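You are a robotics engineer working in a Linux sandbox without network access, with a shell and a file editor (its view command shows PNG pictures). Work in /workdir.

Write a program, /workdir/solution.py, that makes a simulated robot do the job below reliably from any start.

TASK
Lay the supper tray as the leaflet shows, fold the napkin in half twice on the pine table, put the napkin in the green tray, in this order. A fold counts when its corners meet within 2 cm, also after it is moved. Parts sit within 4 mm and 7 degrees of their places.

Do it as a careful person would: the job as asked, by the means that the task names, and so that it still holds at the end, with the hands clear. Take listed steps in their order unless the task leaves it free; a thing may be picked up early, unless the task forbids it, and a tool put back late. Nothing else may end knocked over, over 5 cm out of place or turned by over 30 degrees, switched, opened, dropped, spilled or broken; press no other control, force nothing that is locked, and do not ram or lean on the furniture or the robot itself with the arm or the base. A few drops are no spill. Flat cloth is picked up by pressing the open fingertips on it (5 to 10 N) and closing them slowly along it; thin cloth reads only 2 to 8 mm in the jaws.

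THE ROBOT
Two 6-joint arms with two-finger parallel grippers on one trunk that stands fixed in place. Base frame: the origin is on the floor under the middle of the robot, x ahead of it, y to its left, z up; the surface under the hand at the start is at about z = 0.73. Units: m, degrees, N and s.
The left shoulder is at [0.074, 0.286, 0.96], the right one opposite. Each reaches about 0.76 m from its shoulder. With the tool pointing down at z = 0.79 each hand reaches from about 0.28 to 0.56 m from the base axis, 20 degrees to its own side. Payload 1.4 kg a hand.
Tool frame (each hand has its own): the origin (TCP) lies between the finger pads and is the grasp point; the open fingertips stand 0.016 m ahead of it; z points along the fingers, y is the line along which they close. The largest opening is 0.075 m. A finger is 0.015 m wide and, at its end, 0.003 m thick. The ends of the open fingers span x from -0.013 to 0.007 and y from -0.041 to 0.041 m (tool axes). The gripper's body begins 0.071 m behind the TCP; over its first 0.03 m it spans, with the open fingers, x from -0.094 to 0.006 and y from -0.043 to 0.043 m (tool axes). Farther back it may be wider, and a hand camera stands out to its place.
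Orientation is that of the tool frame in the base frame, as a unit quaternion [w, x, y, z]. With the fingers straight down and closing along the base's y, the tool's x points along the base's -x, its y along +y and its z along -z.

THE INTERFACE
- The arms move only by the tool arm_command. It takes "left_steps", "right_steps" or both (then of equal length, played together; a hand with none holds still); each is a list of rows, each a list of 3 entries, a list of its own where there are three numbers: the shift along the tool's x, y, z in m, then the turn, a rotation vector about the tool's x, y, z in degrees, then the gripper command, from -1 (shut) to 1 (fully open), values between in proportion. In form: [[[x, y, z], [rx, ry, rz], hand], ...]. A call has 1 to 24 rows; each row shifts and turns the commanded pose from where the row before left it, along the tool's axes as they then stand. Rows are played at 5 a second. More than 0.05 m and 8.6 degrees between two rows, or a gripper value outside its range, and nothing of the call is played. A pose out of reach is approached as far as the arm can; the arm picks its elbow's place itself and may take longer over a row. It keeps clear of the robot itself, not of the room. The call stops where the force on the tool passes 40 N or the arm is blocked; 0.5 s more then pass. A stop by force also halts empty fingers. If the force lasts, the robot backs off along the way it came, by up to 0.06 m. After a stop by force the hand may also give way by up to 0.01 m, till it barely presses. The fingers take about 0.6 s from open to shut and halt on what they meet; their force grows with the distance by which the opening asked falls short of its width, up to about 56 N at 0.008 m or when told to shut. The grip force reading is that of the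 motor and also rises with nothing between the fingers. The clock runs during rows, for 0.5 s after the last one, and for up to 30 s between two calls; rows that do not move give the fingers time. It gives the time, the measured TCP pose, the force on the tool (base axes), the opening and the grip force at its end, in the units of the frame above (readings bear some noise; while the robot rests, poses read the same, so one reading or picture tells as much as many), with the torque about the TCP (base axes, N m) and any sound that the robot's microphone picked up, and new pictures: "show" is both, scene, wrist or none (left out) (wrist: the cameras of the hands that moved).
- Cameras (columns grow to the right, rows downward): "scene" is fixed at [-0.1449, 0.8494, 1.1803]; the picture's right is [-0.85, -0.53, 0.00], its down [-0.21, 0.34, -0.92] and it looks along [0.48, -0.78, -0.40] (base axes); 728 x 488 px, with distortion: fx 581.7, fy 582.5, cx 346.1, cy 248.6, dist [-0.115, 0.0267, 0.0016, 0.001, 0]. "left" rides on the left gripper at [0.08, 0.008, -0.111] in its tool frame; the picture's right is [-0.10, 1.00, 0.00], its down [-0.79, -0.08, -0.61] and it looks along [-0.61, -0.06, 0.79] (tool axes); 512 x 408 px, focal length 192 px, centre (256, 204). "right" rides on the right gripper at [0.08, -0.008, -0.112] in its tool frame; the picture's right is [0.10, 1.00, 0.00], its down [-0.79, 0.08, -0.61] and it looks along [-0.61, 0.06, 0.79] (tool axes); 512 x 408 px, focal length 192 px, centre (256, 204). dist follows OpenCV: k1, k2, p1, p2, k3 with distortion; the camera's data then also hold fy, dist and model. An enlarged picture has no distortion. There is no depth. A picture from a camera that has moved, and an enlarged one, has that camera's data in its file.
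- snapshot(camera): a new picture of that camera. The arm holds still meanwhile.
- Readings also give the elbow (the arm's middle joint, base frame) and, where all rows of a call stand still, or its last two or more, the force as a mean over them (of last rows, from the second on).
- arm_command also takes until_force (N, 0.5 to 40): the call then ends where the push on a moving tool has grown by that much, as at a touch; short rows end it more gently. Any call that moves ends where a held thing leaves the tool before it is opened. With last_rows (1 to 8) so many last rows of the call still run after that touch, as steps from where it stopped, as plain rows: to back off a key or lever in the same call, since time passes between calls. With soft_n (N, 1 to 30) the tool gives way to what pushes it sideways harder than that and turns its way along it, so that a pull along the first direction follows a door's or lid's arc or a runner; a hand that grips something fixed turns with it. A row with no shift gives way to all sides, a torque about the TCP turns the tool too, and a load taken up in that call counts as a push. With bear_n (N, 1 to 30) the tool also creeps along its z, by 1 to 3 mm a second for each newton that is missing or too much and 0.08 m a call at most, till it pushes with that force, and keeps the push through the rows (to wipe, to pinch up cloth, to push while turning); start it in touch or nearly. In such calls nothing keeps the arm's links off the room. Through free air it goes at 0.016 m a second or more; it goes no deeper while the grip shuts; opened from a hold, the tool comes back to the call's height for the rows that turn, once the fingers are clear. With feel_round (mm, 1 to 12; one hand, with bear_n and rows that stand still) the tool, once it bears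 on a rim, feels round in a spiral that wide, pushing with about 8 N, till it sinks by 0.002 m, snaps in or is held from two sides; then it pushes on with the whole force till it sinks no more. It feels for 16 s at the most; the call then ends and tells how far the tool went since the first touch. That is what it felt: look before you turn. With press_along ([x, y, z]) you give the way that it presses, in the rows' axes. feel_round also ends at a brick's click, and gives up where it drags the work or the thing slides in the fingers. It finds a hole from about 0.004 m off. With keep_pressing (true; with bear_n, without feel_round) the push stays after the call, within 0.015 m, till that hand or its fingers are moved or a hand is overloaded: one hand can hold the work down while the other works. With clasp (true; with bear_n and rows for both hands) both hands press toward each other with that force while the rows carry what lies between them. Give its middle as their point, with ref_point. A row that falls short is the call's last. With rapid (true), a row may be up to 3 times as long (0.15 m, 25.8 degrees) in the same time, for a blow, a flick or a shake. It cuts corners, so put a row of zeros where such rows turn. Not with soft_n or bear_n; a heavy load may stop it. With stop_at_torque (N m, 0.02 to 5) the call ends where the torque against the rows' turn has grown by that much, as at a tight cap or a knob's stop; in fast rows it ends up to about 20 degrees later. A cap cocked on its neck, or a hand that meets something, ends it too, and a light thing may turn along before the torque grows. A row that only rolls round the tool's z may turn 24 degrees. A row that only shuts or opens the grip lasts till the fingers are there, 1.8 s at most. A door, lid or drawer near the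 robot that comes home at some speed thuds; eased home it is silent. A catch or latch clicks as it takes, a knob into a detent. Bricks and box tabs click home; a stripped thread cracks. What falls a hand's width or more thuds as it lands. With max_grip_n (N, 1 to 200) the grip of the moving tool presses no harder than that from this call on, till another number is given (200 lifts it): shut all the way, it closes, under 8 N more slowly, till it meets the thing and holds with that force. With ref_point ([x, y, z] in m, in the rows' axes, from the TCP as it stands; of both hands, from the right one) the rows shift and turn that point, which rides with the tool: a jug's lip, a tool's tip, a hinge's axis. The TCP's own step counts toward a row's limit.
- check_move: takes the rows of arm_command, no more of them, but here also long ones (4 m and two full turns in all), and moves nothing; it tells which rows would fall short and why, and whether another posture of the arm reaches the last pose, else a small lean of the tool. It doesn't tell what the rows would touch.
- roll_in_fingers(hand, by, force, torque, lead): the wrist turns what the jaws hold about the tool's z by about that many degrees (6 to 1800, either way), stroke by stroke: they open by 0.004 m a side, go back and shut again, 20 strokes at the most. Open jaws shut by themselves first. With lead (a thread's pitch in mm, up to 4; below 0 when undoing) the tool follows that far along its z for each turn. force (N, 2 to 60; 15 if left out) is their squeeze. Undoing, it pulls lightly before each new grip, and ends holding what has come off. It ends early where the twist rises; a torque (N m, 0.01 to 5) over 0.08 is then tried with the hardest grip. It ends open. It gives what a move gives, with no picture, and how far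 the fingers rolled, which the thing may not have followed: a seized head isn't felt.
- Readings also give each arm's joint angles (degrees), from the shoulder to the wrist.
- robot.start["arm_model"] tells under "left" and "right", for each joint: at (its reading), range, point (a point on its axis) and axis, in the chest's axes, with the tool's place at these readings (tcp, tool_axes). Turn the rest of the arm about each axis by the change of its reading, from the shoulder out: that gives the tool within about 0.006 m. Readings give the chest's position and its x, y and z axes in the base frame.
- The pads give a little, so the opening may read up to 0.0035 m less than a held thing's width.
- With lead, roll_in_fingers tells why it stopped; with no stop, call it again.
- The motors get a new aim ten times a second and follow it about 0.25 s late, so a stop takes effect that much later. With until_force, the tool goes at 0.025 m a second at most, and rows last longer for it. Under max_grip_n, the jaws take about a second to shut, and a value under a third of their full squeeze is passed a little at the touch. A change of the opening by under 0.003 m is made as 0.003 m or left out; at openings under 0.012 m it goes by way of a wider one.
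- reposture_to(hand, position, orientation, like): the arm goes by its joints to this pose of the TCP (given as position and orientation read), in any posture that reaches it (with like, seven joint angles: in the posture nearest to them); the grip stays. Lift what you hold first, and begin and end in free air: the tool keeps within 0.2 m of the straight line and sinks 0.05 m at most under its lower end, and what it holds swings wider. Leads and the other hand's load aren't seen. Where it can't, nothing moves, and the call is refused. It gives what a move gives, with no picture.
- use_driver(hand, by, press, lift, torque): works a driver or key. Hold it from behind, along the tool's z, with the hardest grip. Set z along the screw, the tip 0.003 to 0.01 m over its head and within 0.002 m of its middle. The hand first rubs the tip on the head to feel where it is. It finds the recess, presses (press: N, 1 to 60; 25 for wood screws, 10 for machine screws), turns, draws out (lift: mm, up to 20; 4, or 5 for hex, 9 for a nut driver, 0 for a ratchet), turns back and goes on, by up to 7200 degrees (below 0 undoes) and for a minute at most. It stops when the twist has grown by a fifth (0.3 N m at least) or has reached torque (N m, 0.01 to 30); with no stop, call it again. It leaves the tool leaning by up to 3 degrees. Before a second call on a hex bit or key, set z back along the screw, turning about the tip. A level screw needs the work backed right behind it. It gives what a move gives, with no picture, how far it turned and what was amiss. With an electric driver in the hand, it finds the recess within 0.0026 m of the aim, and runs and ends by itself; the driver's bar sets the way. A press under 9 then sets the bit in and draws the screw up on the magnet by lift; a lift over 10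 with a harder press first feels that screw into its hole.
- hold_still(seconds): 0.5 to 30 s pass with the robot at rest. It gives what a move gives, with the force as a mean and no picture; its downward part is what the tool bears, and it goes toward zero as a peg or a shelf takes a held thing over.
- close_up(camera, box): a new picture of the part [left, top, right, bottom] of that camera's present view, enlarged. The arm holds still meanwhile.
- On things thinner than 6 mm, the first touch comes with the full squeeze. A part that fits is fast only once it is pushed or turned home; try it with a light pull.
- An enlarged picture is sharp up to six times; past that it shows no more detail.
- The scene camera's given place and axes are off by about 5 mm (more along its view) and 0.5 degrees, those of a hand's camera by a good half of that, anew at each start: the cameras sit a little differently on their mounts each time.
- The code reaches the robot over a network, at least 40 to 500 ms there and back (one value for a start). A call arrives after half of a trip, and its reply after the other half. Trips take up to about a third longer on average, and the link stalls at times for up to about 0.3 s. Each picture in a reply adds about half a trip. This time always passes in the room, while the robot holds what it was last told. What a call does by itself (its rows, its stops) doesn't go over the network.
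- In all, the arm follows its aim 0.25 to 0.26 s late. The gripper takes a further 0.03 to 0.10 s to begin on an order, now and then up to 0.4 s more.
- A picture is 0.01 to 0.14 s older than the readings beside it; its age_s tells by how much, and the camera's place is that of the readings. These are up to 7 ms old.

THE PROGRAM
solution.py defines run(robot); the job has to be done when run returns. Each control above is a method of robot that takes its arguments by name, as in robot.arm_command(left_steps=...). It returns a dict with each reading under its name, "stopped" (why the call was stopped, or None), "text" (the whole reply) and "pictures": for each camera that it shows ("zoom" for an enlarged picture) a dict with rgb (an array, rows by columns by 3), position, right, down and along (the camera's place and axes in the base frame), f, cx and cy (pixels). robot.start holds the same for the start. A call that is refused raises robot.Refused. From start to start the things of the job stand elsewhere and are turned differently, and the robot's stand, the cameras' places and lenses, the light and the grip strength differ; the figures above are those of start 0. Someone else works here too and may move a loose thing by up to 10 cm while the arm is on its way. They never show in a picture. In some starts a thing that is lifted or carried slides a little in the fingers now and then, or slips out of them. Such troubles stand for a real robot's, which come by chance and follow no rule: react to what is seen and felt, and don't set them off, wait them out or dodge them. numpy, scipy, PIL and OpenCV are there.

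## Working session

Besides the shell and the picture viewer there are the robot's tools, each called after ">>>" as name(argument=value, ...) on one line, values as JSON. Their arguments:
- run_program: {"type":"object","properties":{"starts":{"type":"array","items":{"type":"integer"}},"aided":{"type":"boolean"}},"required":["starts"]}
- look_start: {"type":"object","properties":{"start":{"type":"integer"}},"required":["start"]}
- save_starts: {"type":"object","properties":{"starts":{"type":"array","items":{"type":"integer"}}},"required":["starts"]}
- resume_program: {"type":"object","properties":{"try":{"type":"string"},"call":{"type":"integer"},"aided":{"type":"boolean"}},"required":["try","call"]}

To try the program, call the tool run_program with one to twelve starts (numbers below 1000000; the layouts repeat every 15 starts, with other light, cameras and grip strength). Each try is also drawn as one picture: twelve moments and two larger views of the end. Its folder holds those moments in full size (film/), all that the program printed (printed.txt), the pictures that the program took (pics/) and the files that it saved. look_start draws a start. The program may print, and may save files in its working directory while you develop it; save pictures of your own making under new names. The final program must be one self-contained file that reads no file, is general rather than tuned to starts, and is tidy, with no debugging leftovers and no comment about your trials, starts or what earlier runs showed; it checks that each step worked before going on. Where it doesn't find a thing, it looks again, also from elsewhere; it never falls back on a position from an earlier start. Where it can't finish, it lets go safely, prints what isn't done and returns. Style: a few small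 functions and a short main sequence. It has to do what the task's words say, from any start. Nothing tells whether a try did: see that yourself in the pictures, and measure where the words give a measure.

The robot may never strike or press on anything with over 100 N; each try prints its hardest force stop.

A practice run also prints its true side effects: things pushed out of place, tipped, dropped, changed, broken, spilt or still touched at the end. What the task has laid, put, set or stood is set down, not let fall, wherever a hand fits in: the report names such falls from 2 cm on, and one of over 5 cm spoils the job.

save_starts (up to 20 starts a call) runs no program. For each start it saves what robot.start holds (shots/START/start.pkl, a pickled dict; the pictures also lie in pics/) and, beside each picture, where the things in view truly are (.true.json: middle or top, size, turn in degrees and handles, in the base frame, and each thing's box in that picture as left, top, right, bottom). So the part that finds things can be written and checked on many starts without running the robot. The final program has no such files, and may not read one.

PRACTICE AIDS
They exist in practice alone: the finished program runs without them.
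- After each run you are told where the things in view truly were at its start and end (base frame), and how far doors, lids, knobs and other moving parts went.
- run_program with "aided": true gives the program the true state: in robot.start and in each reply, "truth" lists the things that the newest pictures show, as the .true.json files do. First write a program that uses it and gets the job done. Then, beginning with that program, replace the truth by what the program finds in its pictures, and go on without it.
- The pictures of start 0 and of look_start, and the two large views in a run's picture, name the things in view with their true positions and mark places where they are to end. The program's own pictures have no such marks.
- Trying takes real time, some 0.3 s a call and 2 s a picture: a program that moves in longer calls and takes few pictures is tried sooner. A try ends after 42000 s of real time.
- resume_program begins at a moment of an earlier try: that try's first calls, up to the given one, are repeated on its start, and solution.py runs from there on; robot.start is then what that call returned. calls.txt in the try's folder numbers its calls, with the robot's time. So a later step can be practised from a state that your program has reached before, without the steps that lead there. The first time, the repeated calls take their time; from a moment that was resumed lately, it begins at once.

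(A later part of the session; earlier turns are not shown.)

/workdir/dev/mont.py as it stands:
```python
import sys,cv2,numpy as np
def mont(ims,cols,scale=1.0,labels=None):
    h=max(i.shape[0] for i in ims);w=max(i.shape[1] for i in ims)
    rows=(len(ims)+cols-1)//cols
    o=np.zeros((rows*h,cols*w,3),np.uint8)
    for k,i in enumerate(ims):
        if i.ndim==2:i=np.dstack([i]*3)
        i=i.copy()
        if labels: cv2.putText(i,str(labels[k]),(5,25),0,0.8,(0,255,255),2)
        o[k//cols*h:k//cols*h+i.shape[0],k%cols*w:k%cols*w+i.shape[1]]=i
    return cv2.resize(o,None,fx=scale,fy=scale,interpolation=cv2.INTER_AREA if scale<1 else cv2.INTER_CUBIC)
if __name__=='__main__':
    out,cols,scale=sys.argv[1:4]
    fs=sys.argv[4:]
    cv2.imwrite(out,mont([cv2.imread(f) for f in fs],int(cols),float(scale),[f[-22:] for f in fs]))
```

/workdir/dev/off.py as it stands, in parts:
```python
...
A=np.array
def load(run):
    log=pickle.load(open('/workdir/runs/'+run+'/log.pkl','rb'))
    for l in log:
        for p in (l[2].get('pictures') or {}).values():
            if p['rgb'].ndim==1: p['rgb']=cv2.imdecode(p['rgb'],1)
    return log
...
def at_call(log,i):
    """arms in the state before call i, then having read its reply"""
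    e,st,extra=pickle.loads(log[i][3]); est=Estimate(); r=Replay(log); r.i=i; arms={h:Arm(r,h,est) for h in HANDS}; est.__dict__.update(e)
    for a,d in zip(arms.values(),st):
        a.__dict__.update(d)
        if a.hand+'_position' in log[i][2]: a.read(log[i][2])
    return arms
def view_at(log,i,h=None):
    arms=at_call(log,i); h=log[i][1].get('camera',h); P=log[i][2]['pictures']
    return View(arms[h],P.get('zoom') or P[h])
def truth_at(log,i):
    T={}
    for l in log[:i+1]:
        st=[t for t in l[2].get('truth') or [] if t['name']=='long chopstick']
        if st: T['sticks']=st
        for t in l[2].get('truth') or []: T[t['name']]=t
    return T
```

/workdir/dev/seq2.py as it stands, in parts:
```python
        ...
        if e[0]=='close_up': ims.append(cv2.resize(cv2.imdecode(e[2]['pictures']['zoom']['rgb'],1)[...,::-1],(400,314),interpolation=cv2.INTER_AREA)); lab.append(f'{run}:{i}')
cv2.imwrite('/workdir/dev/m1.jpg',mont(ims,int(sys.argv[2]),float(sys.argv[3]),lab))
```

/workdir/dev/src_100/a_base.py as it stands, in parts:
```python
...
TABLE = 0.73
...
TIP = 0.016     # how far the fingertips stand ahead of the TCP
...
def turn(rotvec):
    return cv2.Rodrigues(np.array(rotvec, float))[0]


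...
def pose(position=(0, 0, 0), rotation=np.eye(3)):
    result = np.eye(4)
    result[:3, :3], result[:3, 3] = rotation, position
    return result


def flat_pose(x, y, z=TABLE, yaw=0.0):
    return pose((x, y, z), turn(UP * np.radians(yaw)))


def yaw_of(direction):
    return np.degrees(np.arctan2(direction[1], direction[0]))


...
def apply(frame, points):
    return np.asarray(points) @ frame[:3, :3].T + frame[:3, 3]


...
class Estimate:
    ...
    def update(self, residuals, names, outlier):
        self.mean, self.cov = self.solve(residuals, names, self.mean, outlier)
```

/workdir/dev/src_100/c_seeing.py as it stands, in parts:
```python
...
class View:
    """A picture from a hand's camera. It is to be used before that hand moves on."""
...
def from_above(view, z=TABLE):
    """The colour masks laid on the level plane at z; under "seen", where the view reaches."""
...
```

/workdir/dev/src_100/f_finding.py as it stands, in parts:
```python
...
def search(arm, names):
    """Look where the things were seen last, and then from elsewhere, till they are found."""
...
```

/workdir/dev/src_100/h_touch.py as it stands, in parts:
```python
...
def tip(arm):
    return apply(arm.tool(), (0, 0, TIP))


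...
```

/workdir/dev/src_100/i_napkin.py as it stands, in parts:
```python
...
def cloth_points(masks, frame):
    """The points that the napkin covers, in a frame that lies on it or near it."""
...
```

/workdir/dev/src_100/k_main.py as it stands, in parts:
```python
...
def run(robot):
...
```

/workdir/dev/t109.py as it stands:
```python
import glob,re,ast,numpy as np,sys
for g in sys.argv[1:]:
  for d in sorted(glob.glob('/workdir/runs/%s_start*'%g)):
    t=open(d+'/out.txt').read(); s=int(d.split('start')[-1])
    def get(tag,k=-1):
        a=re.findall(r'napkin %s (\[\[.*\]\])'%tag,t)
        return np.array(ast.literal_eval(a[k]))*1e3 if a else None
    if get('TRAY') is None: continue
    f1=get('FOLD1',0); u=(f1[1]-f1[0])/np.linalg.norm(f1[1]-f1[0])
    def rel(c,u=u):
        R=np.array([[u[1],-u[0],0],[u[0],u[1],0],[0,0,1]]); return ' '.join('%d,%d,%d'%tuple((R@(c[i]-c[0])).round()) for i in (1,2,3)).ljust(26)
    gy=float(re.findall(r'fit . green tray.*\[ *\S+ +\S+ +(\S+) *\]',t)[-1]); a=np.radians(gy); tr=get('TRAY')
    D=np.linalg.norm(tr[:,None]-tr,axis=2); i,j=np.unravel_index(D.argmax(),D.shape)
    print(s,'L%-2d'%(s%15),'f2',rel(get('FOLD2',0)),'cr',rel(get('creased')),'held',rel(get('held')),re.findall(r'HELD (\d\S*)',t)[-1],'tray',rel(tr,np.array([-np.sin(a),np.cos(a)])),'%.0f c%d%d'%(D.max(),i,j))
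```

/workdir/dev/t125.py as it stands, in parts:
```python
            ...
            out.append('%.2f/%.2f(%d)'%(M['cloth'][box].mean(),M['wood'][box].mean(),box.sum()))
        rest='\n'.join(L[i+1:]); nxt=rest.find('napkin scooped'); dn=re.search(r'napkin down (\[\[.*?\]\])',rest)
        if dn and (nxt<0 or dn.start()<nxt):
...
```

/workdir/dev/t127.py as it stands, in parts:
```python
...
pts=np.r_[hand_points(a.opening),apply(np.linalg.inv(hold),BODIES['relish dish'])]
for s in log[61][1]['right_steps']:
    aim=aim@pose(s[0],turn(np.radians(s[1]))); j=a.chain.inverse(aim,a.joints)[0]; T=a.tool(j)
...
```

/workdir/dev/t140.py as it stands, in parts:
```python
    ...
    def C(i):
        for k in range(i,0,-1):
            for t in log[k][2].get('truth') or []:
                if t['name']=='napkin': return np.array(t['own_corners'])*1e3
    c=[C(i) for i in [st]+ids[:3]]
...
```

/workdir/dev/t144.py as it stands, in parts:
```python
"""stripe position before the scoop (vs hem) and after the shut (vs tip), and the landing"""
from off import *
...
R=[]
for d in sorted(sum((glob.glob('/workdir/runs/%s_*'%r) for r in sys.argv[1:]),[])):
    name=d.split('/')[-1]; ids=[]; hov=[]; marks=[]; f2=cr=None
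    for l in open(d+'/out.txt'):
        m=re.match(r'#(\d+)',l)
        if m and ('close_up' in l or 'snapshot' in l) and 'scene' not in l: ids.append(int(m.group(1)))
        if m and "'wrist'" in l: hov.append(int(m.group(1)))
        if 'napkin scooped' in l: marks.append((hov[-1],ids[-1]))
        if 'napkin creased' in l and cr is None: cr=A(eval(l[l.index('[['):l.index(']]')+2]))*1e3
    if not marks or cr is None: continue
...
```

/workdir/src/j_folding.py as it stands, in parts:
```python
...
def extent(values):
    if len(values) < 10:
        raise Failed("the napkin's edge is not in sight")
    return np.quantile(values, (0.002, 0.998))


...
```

View /workdir/runs/103_start409/film.png

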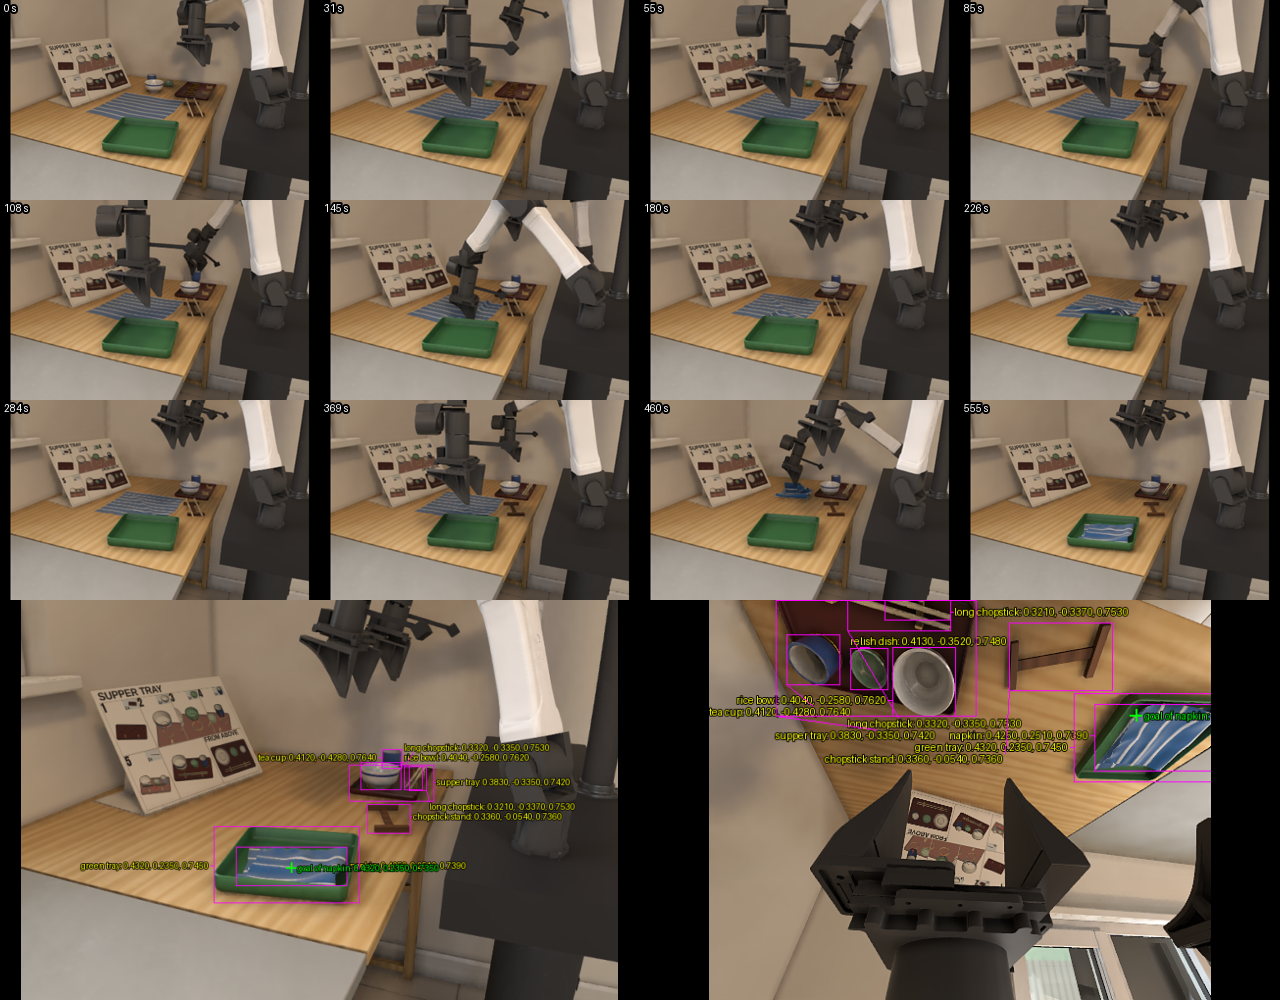

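```bash
cd /workdir/dev; cat > lastp.py <<'E'
"""lastp.py cols scale RUN_START:from:to[:cam] - montage of a run's own pictures, counted from the end"""
import sys,glob,cv2
from mont import mont
ims=[];lab=[]
for a in sys.argv[3:]:
    run,lo,hi,*cam=a.split(':'); fs=sorted(glob.glob('/workdir/runs/%s/pics/*.png'%run.replace('_','_start')))
    fs=[f for f in fs if not cam or cam[0] in f.split('_')[-1]]
    for f in fs[-int(lo):len(fs)-int(hi)]:
        im=cv2.imread(f); s=min(512/im.shape[1],408/im.shape[0]); ims.append(cv2.resize(im,None,fx=s,fy=s)); lab.append(run[4:]+' '+f.split('/')[-1][:5])
cv2.imwrite('/workdir/dev/m1.jpg',mont(ims,int(sys.argv[1]),float(sys.argv[2]),lab))
E
python3 lastp.py 5 0.72 103_409:11:1:right 103_411:11:1:right
```

```text
(no output)
```

View /workdir/dev/m1.jpg

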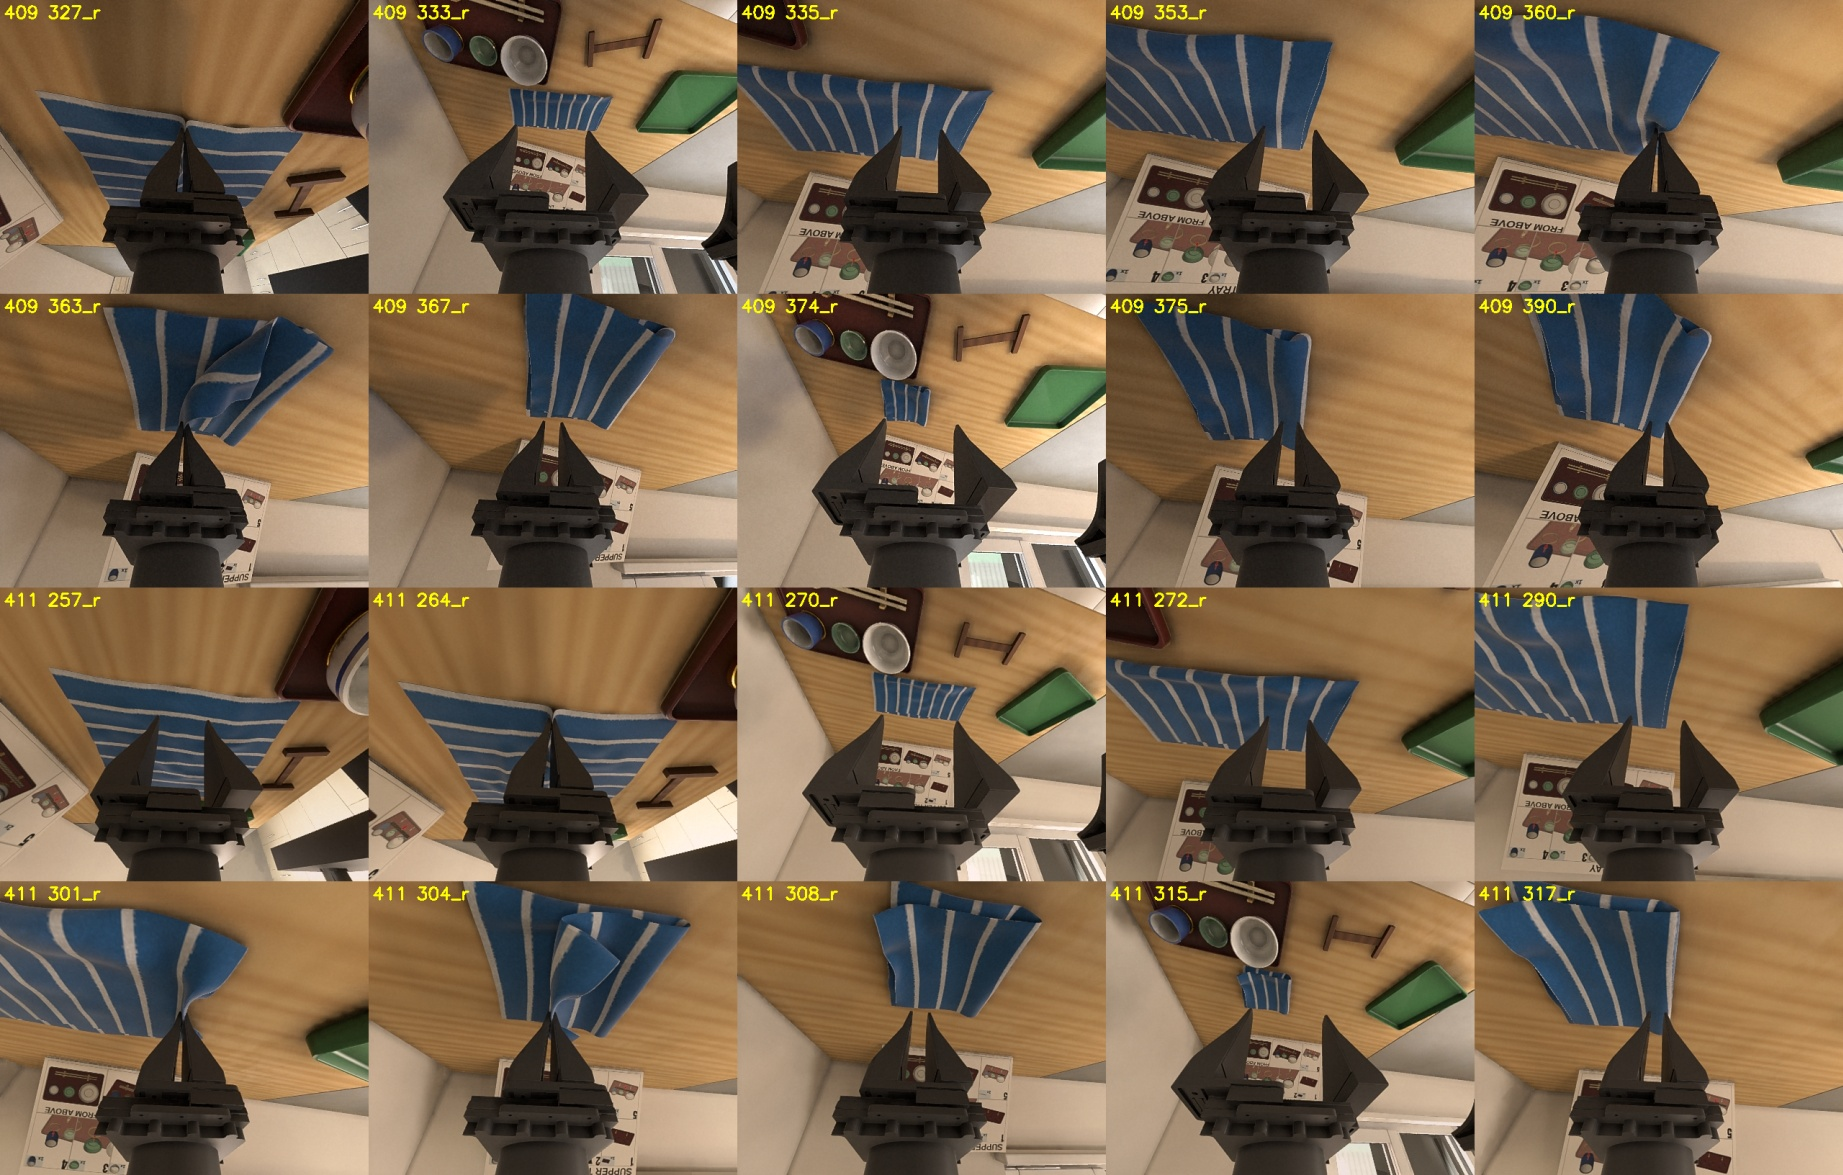

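```bash
cd /workdir/dev; cat > flat.py <<'E'
"""flat.py cols RUN_START:pic:x:y ... - own pictures laid on the table plane by their json (readings)"""
import sys,glob,cv2,json,numpy as np
from mont import mont
ims=[];lab=[]
for a in sys.argv[2:]:
    run,n,x0,y0=a.split(':'); f=glob.glob('/workdir/runs/%s/pics/%s*.png'%(run.replace('_','_start'),n))[0]; c=json.load(open(f[:-3]+'json'))
    u=np.arange(-220,220)*.0006; X,Y=np.meshgrid(float(x0)-u,float(y0)-u,indexing='ij'); d=np.dstack([X,Y,0*X+.733])-c['position']
    z=d@c['along']; px=c['f']*(d@c['right'])/z+c['cx']; py=c['f']*(d@c['down'])/z+c['cy']
    im=cv2.remap(cv2.imread(f),np.float32(px),np.float32(py),cv2.INTER_CUBIC); im[::33,::33]=(0,255,255); im[1::33,::33]=(0,255,255)
    ims.append(im); lab.append(run[4:]+' '+n)
cv2.imwrite('/workdir/dev/m1.jpg',mont(ims,int(sys.argv[1]),1.0,lab))
E
python3 flat.py 4 103_409:353:.57:-.05 103_409:360:.57:-.05 103_409:363:.59:-.2 103_409:367:.59:-.2 103_409:374_r:.59:-.2 103_409:375:.59:-.2 103_409:390:.59:-.2 103_409:397:.59:-.16; cat ../runs/103_start409/pics/353_right.json | tr -d '\n ' | cut -c1-300
```

```text
{"position":[0.4062,-0.0118,0.8667],"right":[-0.2096,0.9776,-0.0181],"down":[0.4737,0.1176,0.8728],"along":[0.8554,0.1744,-0.4878],"f":191.9,"cx":256.0,"cy":204.0,"age_s":0.032}
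```

View /workdir/dev/m1.jpg

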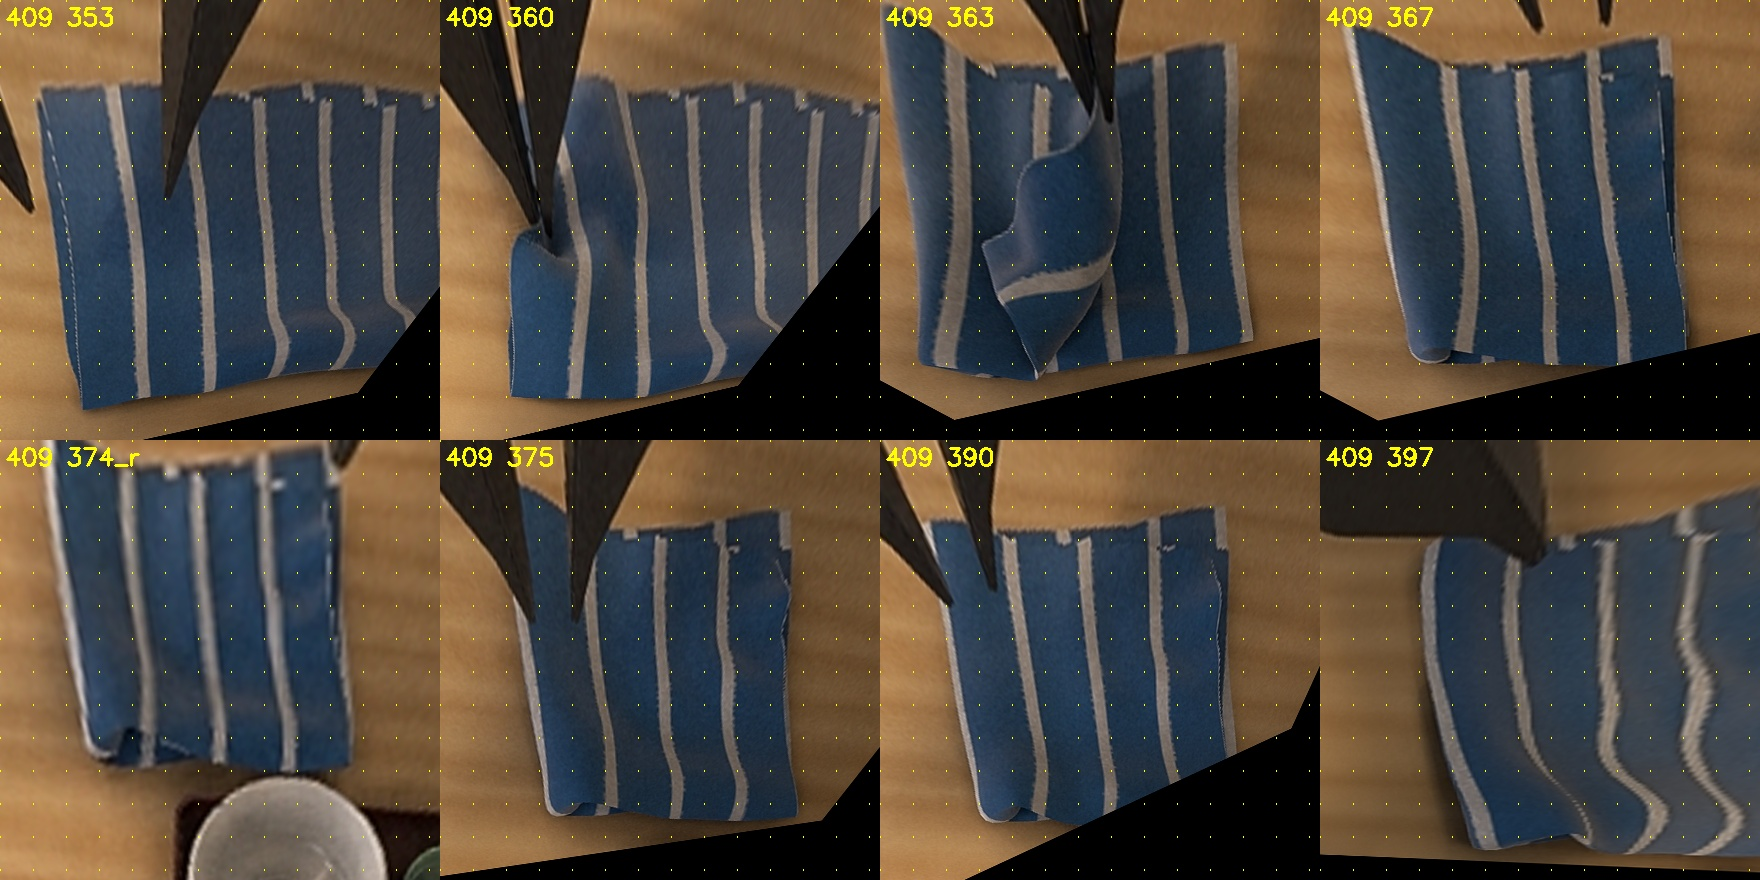

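```bash
cd /workdir/dev; cat > t145.py <<'E'
"""far hem / near edge at both ends vs. the landed x offset"""
from off import *
import re,os
VERB[0]=False
R=[];N=[]
for d in sorted(sum((glob.glob('/workdir/runs/%s_*'%r) for r in sys.argv[1:]),[])):
    name=d.split('/')[-1]; ids=[]; hov=[]; marks=[]; f2=None; land=None; n=0
    for l in open(d+'/out.txt'):
        m=re.match(r'#(\d+)',l)
        if m: n=int(m.group(1))
        if m and ('close_up' in l or 'snapshot' in l) and 'scene' not in l: ids.append(n)
        if m and "'wrist'" in l: hov.append(n)
        if 'napkin scooped' in l and land is None: marks.append((hov[-1],ids[-1]))
        if 'napkin down' in l and land is None: land=(hov[-1],n)
        if 'napkin creased' in l and f2 is None: f2=A(eval(l[l.index('[['):l.index(']]')+2]))*1e3
    if not marks or f2 is None: continue
    log=load(name); h,i=marks[-1]
    def after(k):    # view with the estimate as the program had it after looking
        v=view_at(log,k,'right'); e=pickle.loads(log[k+1][3])[0]; v.arm.estimate.__dict__.update(e); return View(v.arm,log[k][2]['pictures']['right'])
    C=A(truth_at(log,h)['napkin']['own_corners']); yaw=yaw_of(C[1]-C[0])-90
    def edges(v,F,side):
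        x,y=cloth_points(from_above(v),F).T; e=extent(y[abs(x)<.02])[int(side>0)]
        band=abs(y-e+side*.025)<.01; near,far=extent(x[band]); return near,far
    a=view_at(log,i).arm; FL=flat_pose(*tip(a)[:2],TABLE,yaw)
    b=at_call(log,land[1]+1)['right']; FR=flat_pose(*tip(b)[:2],TABLE,yaw)
    nl,fl=edges(after(h),FL,1); nr,fr=edges(after(land[0]),FR,-1)
    def true(k,F,c): return (A(truth_at(log,k)['napkin']['own_corners'])[c]-F[:3,3])@F[:3,0]
    tl=max(true(h,FL,1),true(h,FL,2)); tr=max(true(land[0],FR,0),true(land[0],FR,3))
    rel=(f2-f2[0])@FR[:3,0]; out=max(rel[1],rel[2])-max(rel[0],rel[3])
    R.append([out,*(1e3*A([fl-fr,nl-nr,fl-tl,fr-tr,fl-nl,fr-nr]))]); N.append(name[9:])
R=A(R); pickle.dump((N,R),open('t145.pkl','wb'))
for n,r in zip(N,R):
    if abs(r[0]-np.median(R[:,0]))>6: print(n,'L%d'%(int(n)%15),np.round(r).astype(int).tolist())
print('cols: out, far pred, near pred, farL err, farR err, widthL, widthR'); print('mean',R.mean(0).round(1),'sd',R.std(0).round(1)); print(np.round(np.corrcoef(R.T)[0],2))
for cols in ([1],[2],[1,2],[3,4],[1,3,4],[1,5,6]):
    X=np.c_[R[:,cols],np.ones(len(R))]; w=np.linalg.lstsq(X,R[:,0],rcond=None)[0]; print(cols,w.round(2),(R[:,0]-X@w).std().round(2))
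E
python3 t145.py 079 089 098 099 100 2>&1 | tail -30
```

```text
291 L6 [3, 6, 0, 5, 3, 163, 156]
299 L14 [7, 7, 1, -4, -6, 159, 153]
336 L6 [8, 0, 8, 7, 9, 148, 157]
347 L2 [-9, -8, -1, 1, 0, 146, 153]
362 L2 [4, 6, 1, 2, 3, 161, 156]
379 L4 [-11, 7, -5, 11, -2, 167, 154]
381 L6 [3, 2, -6, 7, 6, 161, 154]
383 L8 [5, 3, 1, 4, -5, 160, 158]
396 L6 [3, 6, -1, 5, 2, 161, 154]
398 L8 [-12, 4, -7, 6, -4, 162, 152]
402 L12 [5, 7, 1, -1, -5, 158, 152]
405 L0 [4, 7, 1, 3, 1, 160, 154]
cols: out, far pred, near pred, farL err, farR err, widthL, widthR
mean [ -2.3   4.1  -1.3   4.6   0.  159.2 153.8] sd [4.4 2.8 3.  3.9 3.4 4.1 1.6]
[ 1.    0.16  0.56 -0.36  0.11 -0.16  0.35]
[1] [ 0.25 -3.34] 4.33
[2] [ 0.82 -1.24] 3.64
[1, 2] [ 0.3   0.84 -2.44] 3.54
[3, 4] [-0.68  0.56  0.75] 3.76
[1, 3, 4] [ 0.41 -0.74  0.6  -0.65] 3.59
[1, 5, 6] [  1.07  -0.78   0.98 -32.26] 3.53
```

```bash
cd /workdir/dev; cat > t146.py <<'E'
"""tracking error at the landing; y predictors"""
from off import *
import re,os
VERB[0]=False
R=[];N=[]
for d in sorted(sum((glob.glob('/workdir/runs/%s_*'%r) for r in sys.argv[1:]),[])):
    name=d.split('/')[-1]; ids=[]; hov=[]; marks=[]; f2=None; land=None; n=0
    for l in open(d+'/out.txt'):
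        m=re.match(r'#(\d+)',l)
        if m: n=int(m.group(1))
        if m and ('close_up' in l or 'snapshot' in l) and 'scene' not in l: ids.append(n)
        if m and "'wrist'" in l: hov.append(n)
        if 'napkin scooped' in l and land is None: marks.append((hov[-1],ids[-1]))
        if 'napkin down' in l and land is None: land=(hov[-1],n)
        if 'napkin creased' in l and f2 is None: f2=A(eval(l[l.index('[['):l.index(']]')+2]))*1e3
    if len(marks)!=1 or f2 is None or name[9:] in('383','400'): continue
    log=load(name); h,i=marks[-1]
    def after(k):
        v=view_at(log,k,'right'); e=pickle.loads(log[k+1][3])[0]; v.arm.estimate.__dict__.update(e); return View(v.arm,log[k][2]['pictures']['right'])
    C=A(truth_at(log,h)['napkin']['own_corners']); yaw=yaw_of(C[1]-C[0])-90; Rz=flat_pose(0,0,0,yaw)[:3,:3]
    def track(k):
        a=at_call(log,k)['right']; aim=pickle.loads(log[k][3])[1][1]['aim']
        for s,r,_ in log[k][1]['right_steps']: aim=aim@pose(s,turn(np.radians(r)))
        return (apply(a.reading,(0,0,TIP))-apply(aim,(0,0,TIP)))@Rz*1e3
    def edges(v,F,side):
        x,y=cloth_points(from_above(v),F).T; e=extent(y[abs(x)<.02])[int(side>0)]
        band=abs(y-e+side*.025)<.01; near,far=extent(x[band]); return A([near,far,e])*1e3
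    FL=flat_pose(*tip(view_at(log,i).arm)[:2],TABLE,yaw); k=land[1]
    FR=flat_pose(*tip(at_call(log,k)['right'])[:2],TABLE,yaw)
    L=edges(after(h),FL,1); Q=edges(after(land[0]),FR,-1); rel=(f2-f2[0])@Rz
    R.append([max(rel[1,0],rel[2,0])-max(0,rel[3,0]),(rel[1,1]+rel[2,1]-rel[3,1])/2,*(L-Q)[:2],L[2],Q[2],*track(k),*track(k+1),(tip(at_call(log,k)['right'])[2]-TABLE)*1e3]); N.append(name[9:])
R=A(R); pickle.dump((N,R),open('t146.pkl','wb'))
print('cols: 0 outx, 1 outy, 2 near, 3 far, 4 yL, 5 yR, 6-8 track, 9-11 track next, 12 z'); print('mean',R.mean(0).round(1),'\nsd',R.std(0).round(1)); print(np.round(np.corrcoef(R.T)[:2],2))
for o,cols in ((0,[2]),(0,[2,3]),(0,[6]),(0,[2,3,6]),(0,[2,3,9]),(1,[0]),(1,[0,4,5]),(1,[0,5,12]),(1,[0,7])):
    X=np.c_[R[:,cols],np.ones(len(R))]; w=np.linalg.lstsq(X,R[:,o],rcond=None)[0]; print(o,cols,w.round(2),(R[:,o]-X@w).std().round(2))
E
python3 t146.py 079 089 098 099 100 2>&1 | tail -30
```

```text
cols: 0 outx, 1 outy, 2 near, 3 far, 4 yL, 5 yR, 6-8 track, 9-11 track next, 12 z
mean [ -2.8   0.3  -1.3   5.3  26.1 -35.    4.7  34.   31.9   1.5   2.1   8.8  21.8] 
sd [4.2 3.  2.7 1.6 2.1 1.4 2.1 2.6 1.7 1.6 1.3 1.6 1.3]
[[ 1.    0.42  0.52  0.36  0.02  0.14  0.06  0.22 -0.03  0.31 -0.23  0.24  0.09]
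 [ 0.42  1.    0.34  0.34 -0.34 -0.15  0.23  0.07  0.03  0.2   0.12  0.1   0.14]]
0 [2] [ 0.78 -1.73] 3.56
0 [2, 3] [ 0.68  0.6  -5.03] 3.44
0 [6] [ 0.12 -3.33] 4.15
0 [2, 3, 6] [ 0.68  0.61 -0.03 -4.95] 3.44
0 [2, 3, 9] [ 0.68  0.43  0.3  -4.58] 3.42
1 [0] [0.3  1.09] 2.69
1 [0, 4, 5] [ 0.3  -0.48 -0.04 12.46] 2.48
1 [0, 5, 12] [  0.31  -0.44   0.15 -17.79] 2.6
1 [0, 7] [ 0.3  -0.03  2.13] 2.69
```

```bash
cd /workdir/dev; cat > t147.py <<'E'
import subprocess,re,numpy as np
D=[]
for r in '079 089 098 099 100'.split():
    for l in subprocess.run(['python3','t109.py',r],capture_output=True,text=True).stdout.splitlines():
        v=re.findall(r'(-?\d+),(-?\d+),(-?\d+)',l)
        if len(v)==12:
            a=np.array(v,float).reshape(4,3,3); held=float(re.search(r'(\d+\.\d) tray',l).group(1))
            if r!='100': a[:,:2,0]+=2; a[:,:2,1]+=1
            if int(l[:3]) not in (309,319,336,338,383,397,400): D.append((a,held))
mp=lambda q:max(np.linalg.norm(a-b) for a in [np.zeros(3),*q] for b in q)
rng=np.random.default_rng(0)
for dx in (-2,0,2):
  for dy in (0,-1,-2,-3,-4,-5):
    M=[]
    for a,h in D:
        for _ in range(30):
            s=np.array([[dx,dy,0],[dx,dy,0],[0,0,0]])+rng.normal(0,1.2,(3,3))*[1,1,0]; M.append([mp(a[k]+s) for k in (0,1,3)])
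    M=np.array(M); print(dx,dy,M.mean(0).round(1),(M>20).mean(0).round(3))
c=np.array([[a[1,0,1],h,a[3,1,1]-a[1,1,1]] for a,h in D]); print(len(D),np.corrcoef(c.T).round(2), c.mean(0), np.polyfit(c[:,0],c[:,2],1))
E
python3 t147.py
```

```text
-2 0 [15.4 14.3 15. ] [0.11  0.044 0.045]
-2 -1 [16.  14.1 14.3] [0.149 0.043 0.026]
-2 -2 [16.6 14.2 13.8] [0.178 0.048 0.018]
-2 -3 [17.3 14.4 13.4] [0.244 0.049 0.018]
-2 -4 [18.1 14.7 13.3] [0.312 0.065 0.018]
-2 -5 [18.9 15.2 13.5] [0.386 0.083 0.018]
0 0 [15.3 14.  14.4] [0.096 0.033 0.03 ]
0 -1 [15.9 13.9 13.8] [0.121 0.035 0.018]
0 -2 [16.6 14.  13.2] [0.163 0.035 0.012]
0 -3 [17.2 14.3 13. ] [0.219 0.035 0.014]
0 -4 [18.1 14.7 13.1] [0.29  0.052 0.017]
0 -5 [19.  15.4 13.4] [0.375 0.08  0.01 ]
2 0 [15.4 14.  14.1] [0.094 0.033 0.022]
2 -1 [16.1 14.  13.5] [0.138 0.035 0.023]
2 -2 [16.8 14.2 13.1] [0.163 0.035 0.019]
2 -3 [17.5 14.5 13. ] [0.224 0.05  0.017]
2 -4 [18.3 15.  13.2] [0.292 0.058 0.014]
2 -5 [19.2 15.6 13.6] [0.381 0.081 0.014]
48 [[ 1.    0.06 -0.39]
 [ 0.06  1.   -0.34]
 [-0.39 -0.34  1.  ]] [-0.6875      2.2         2.16666667] [-0.33873171  1.93378862]
```

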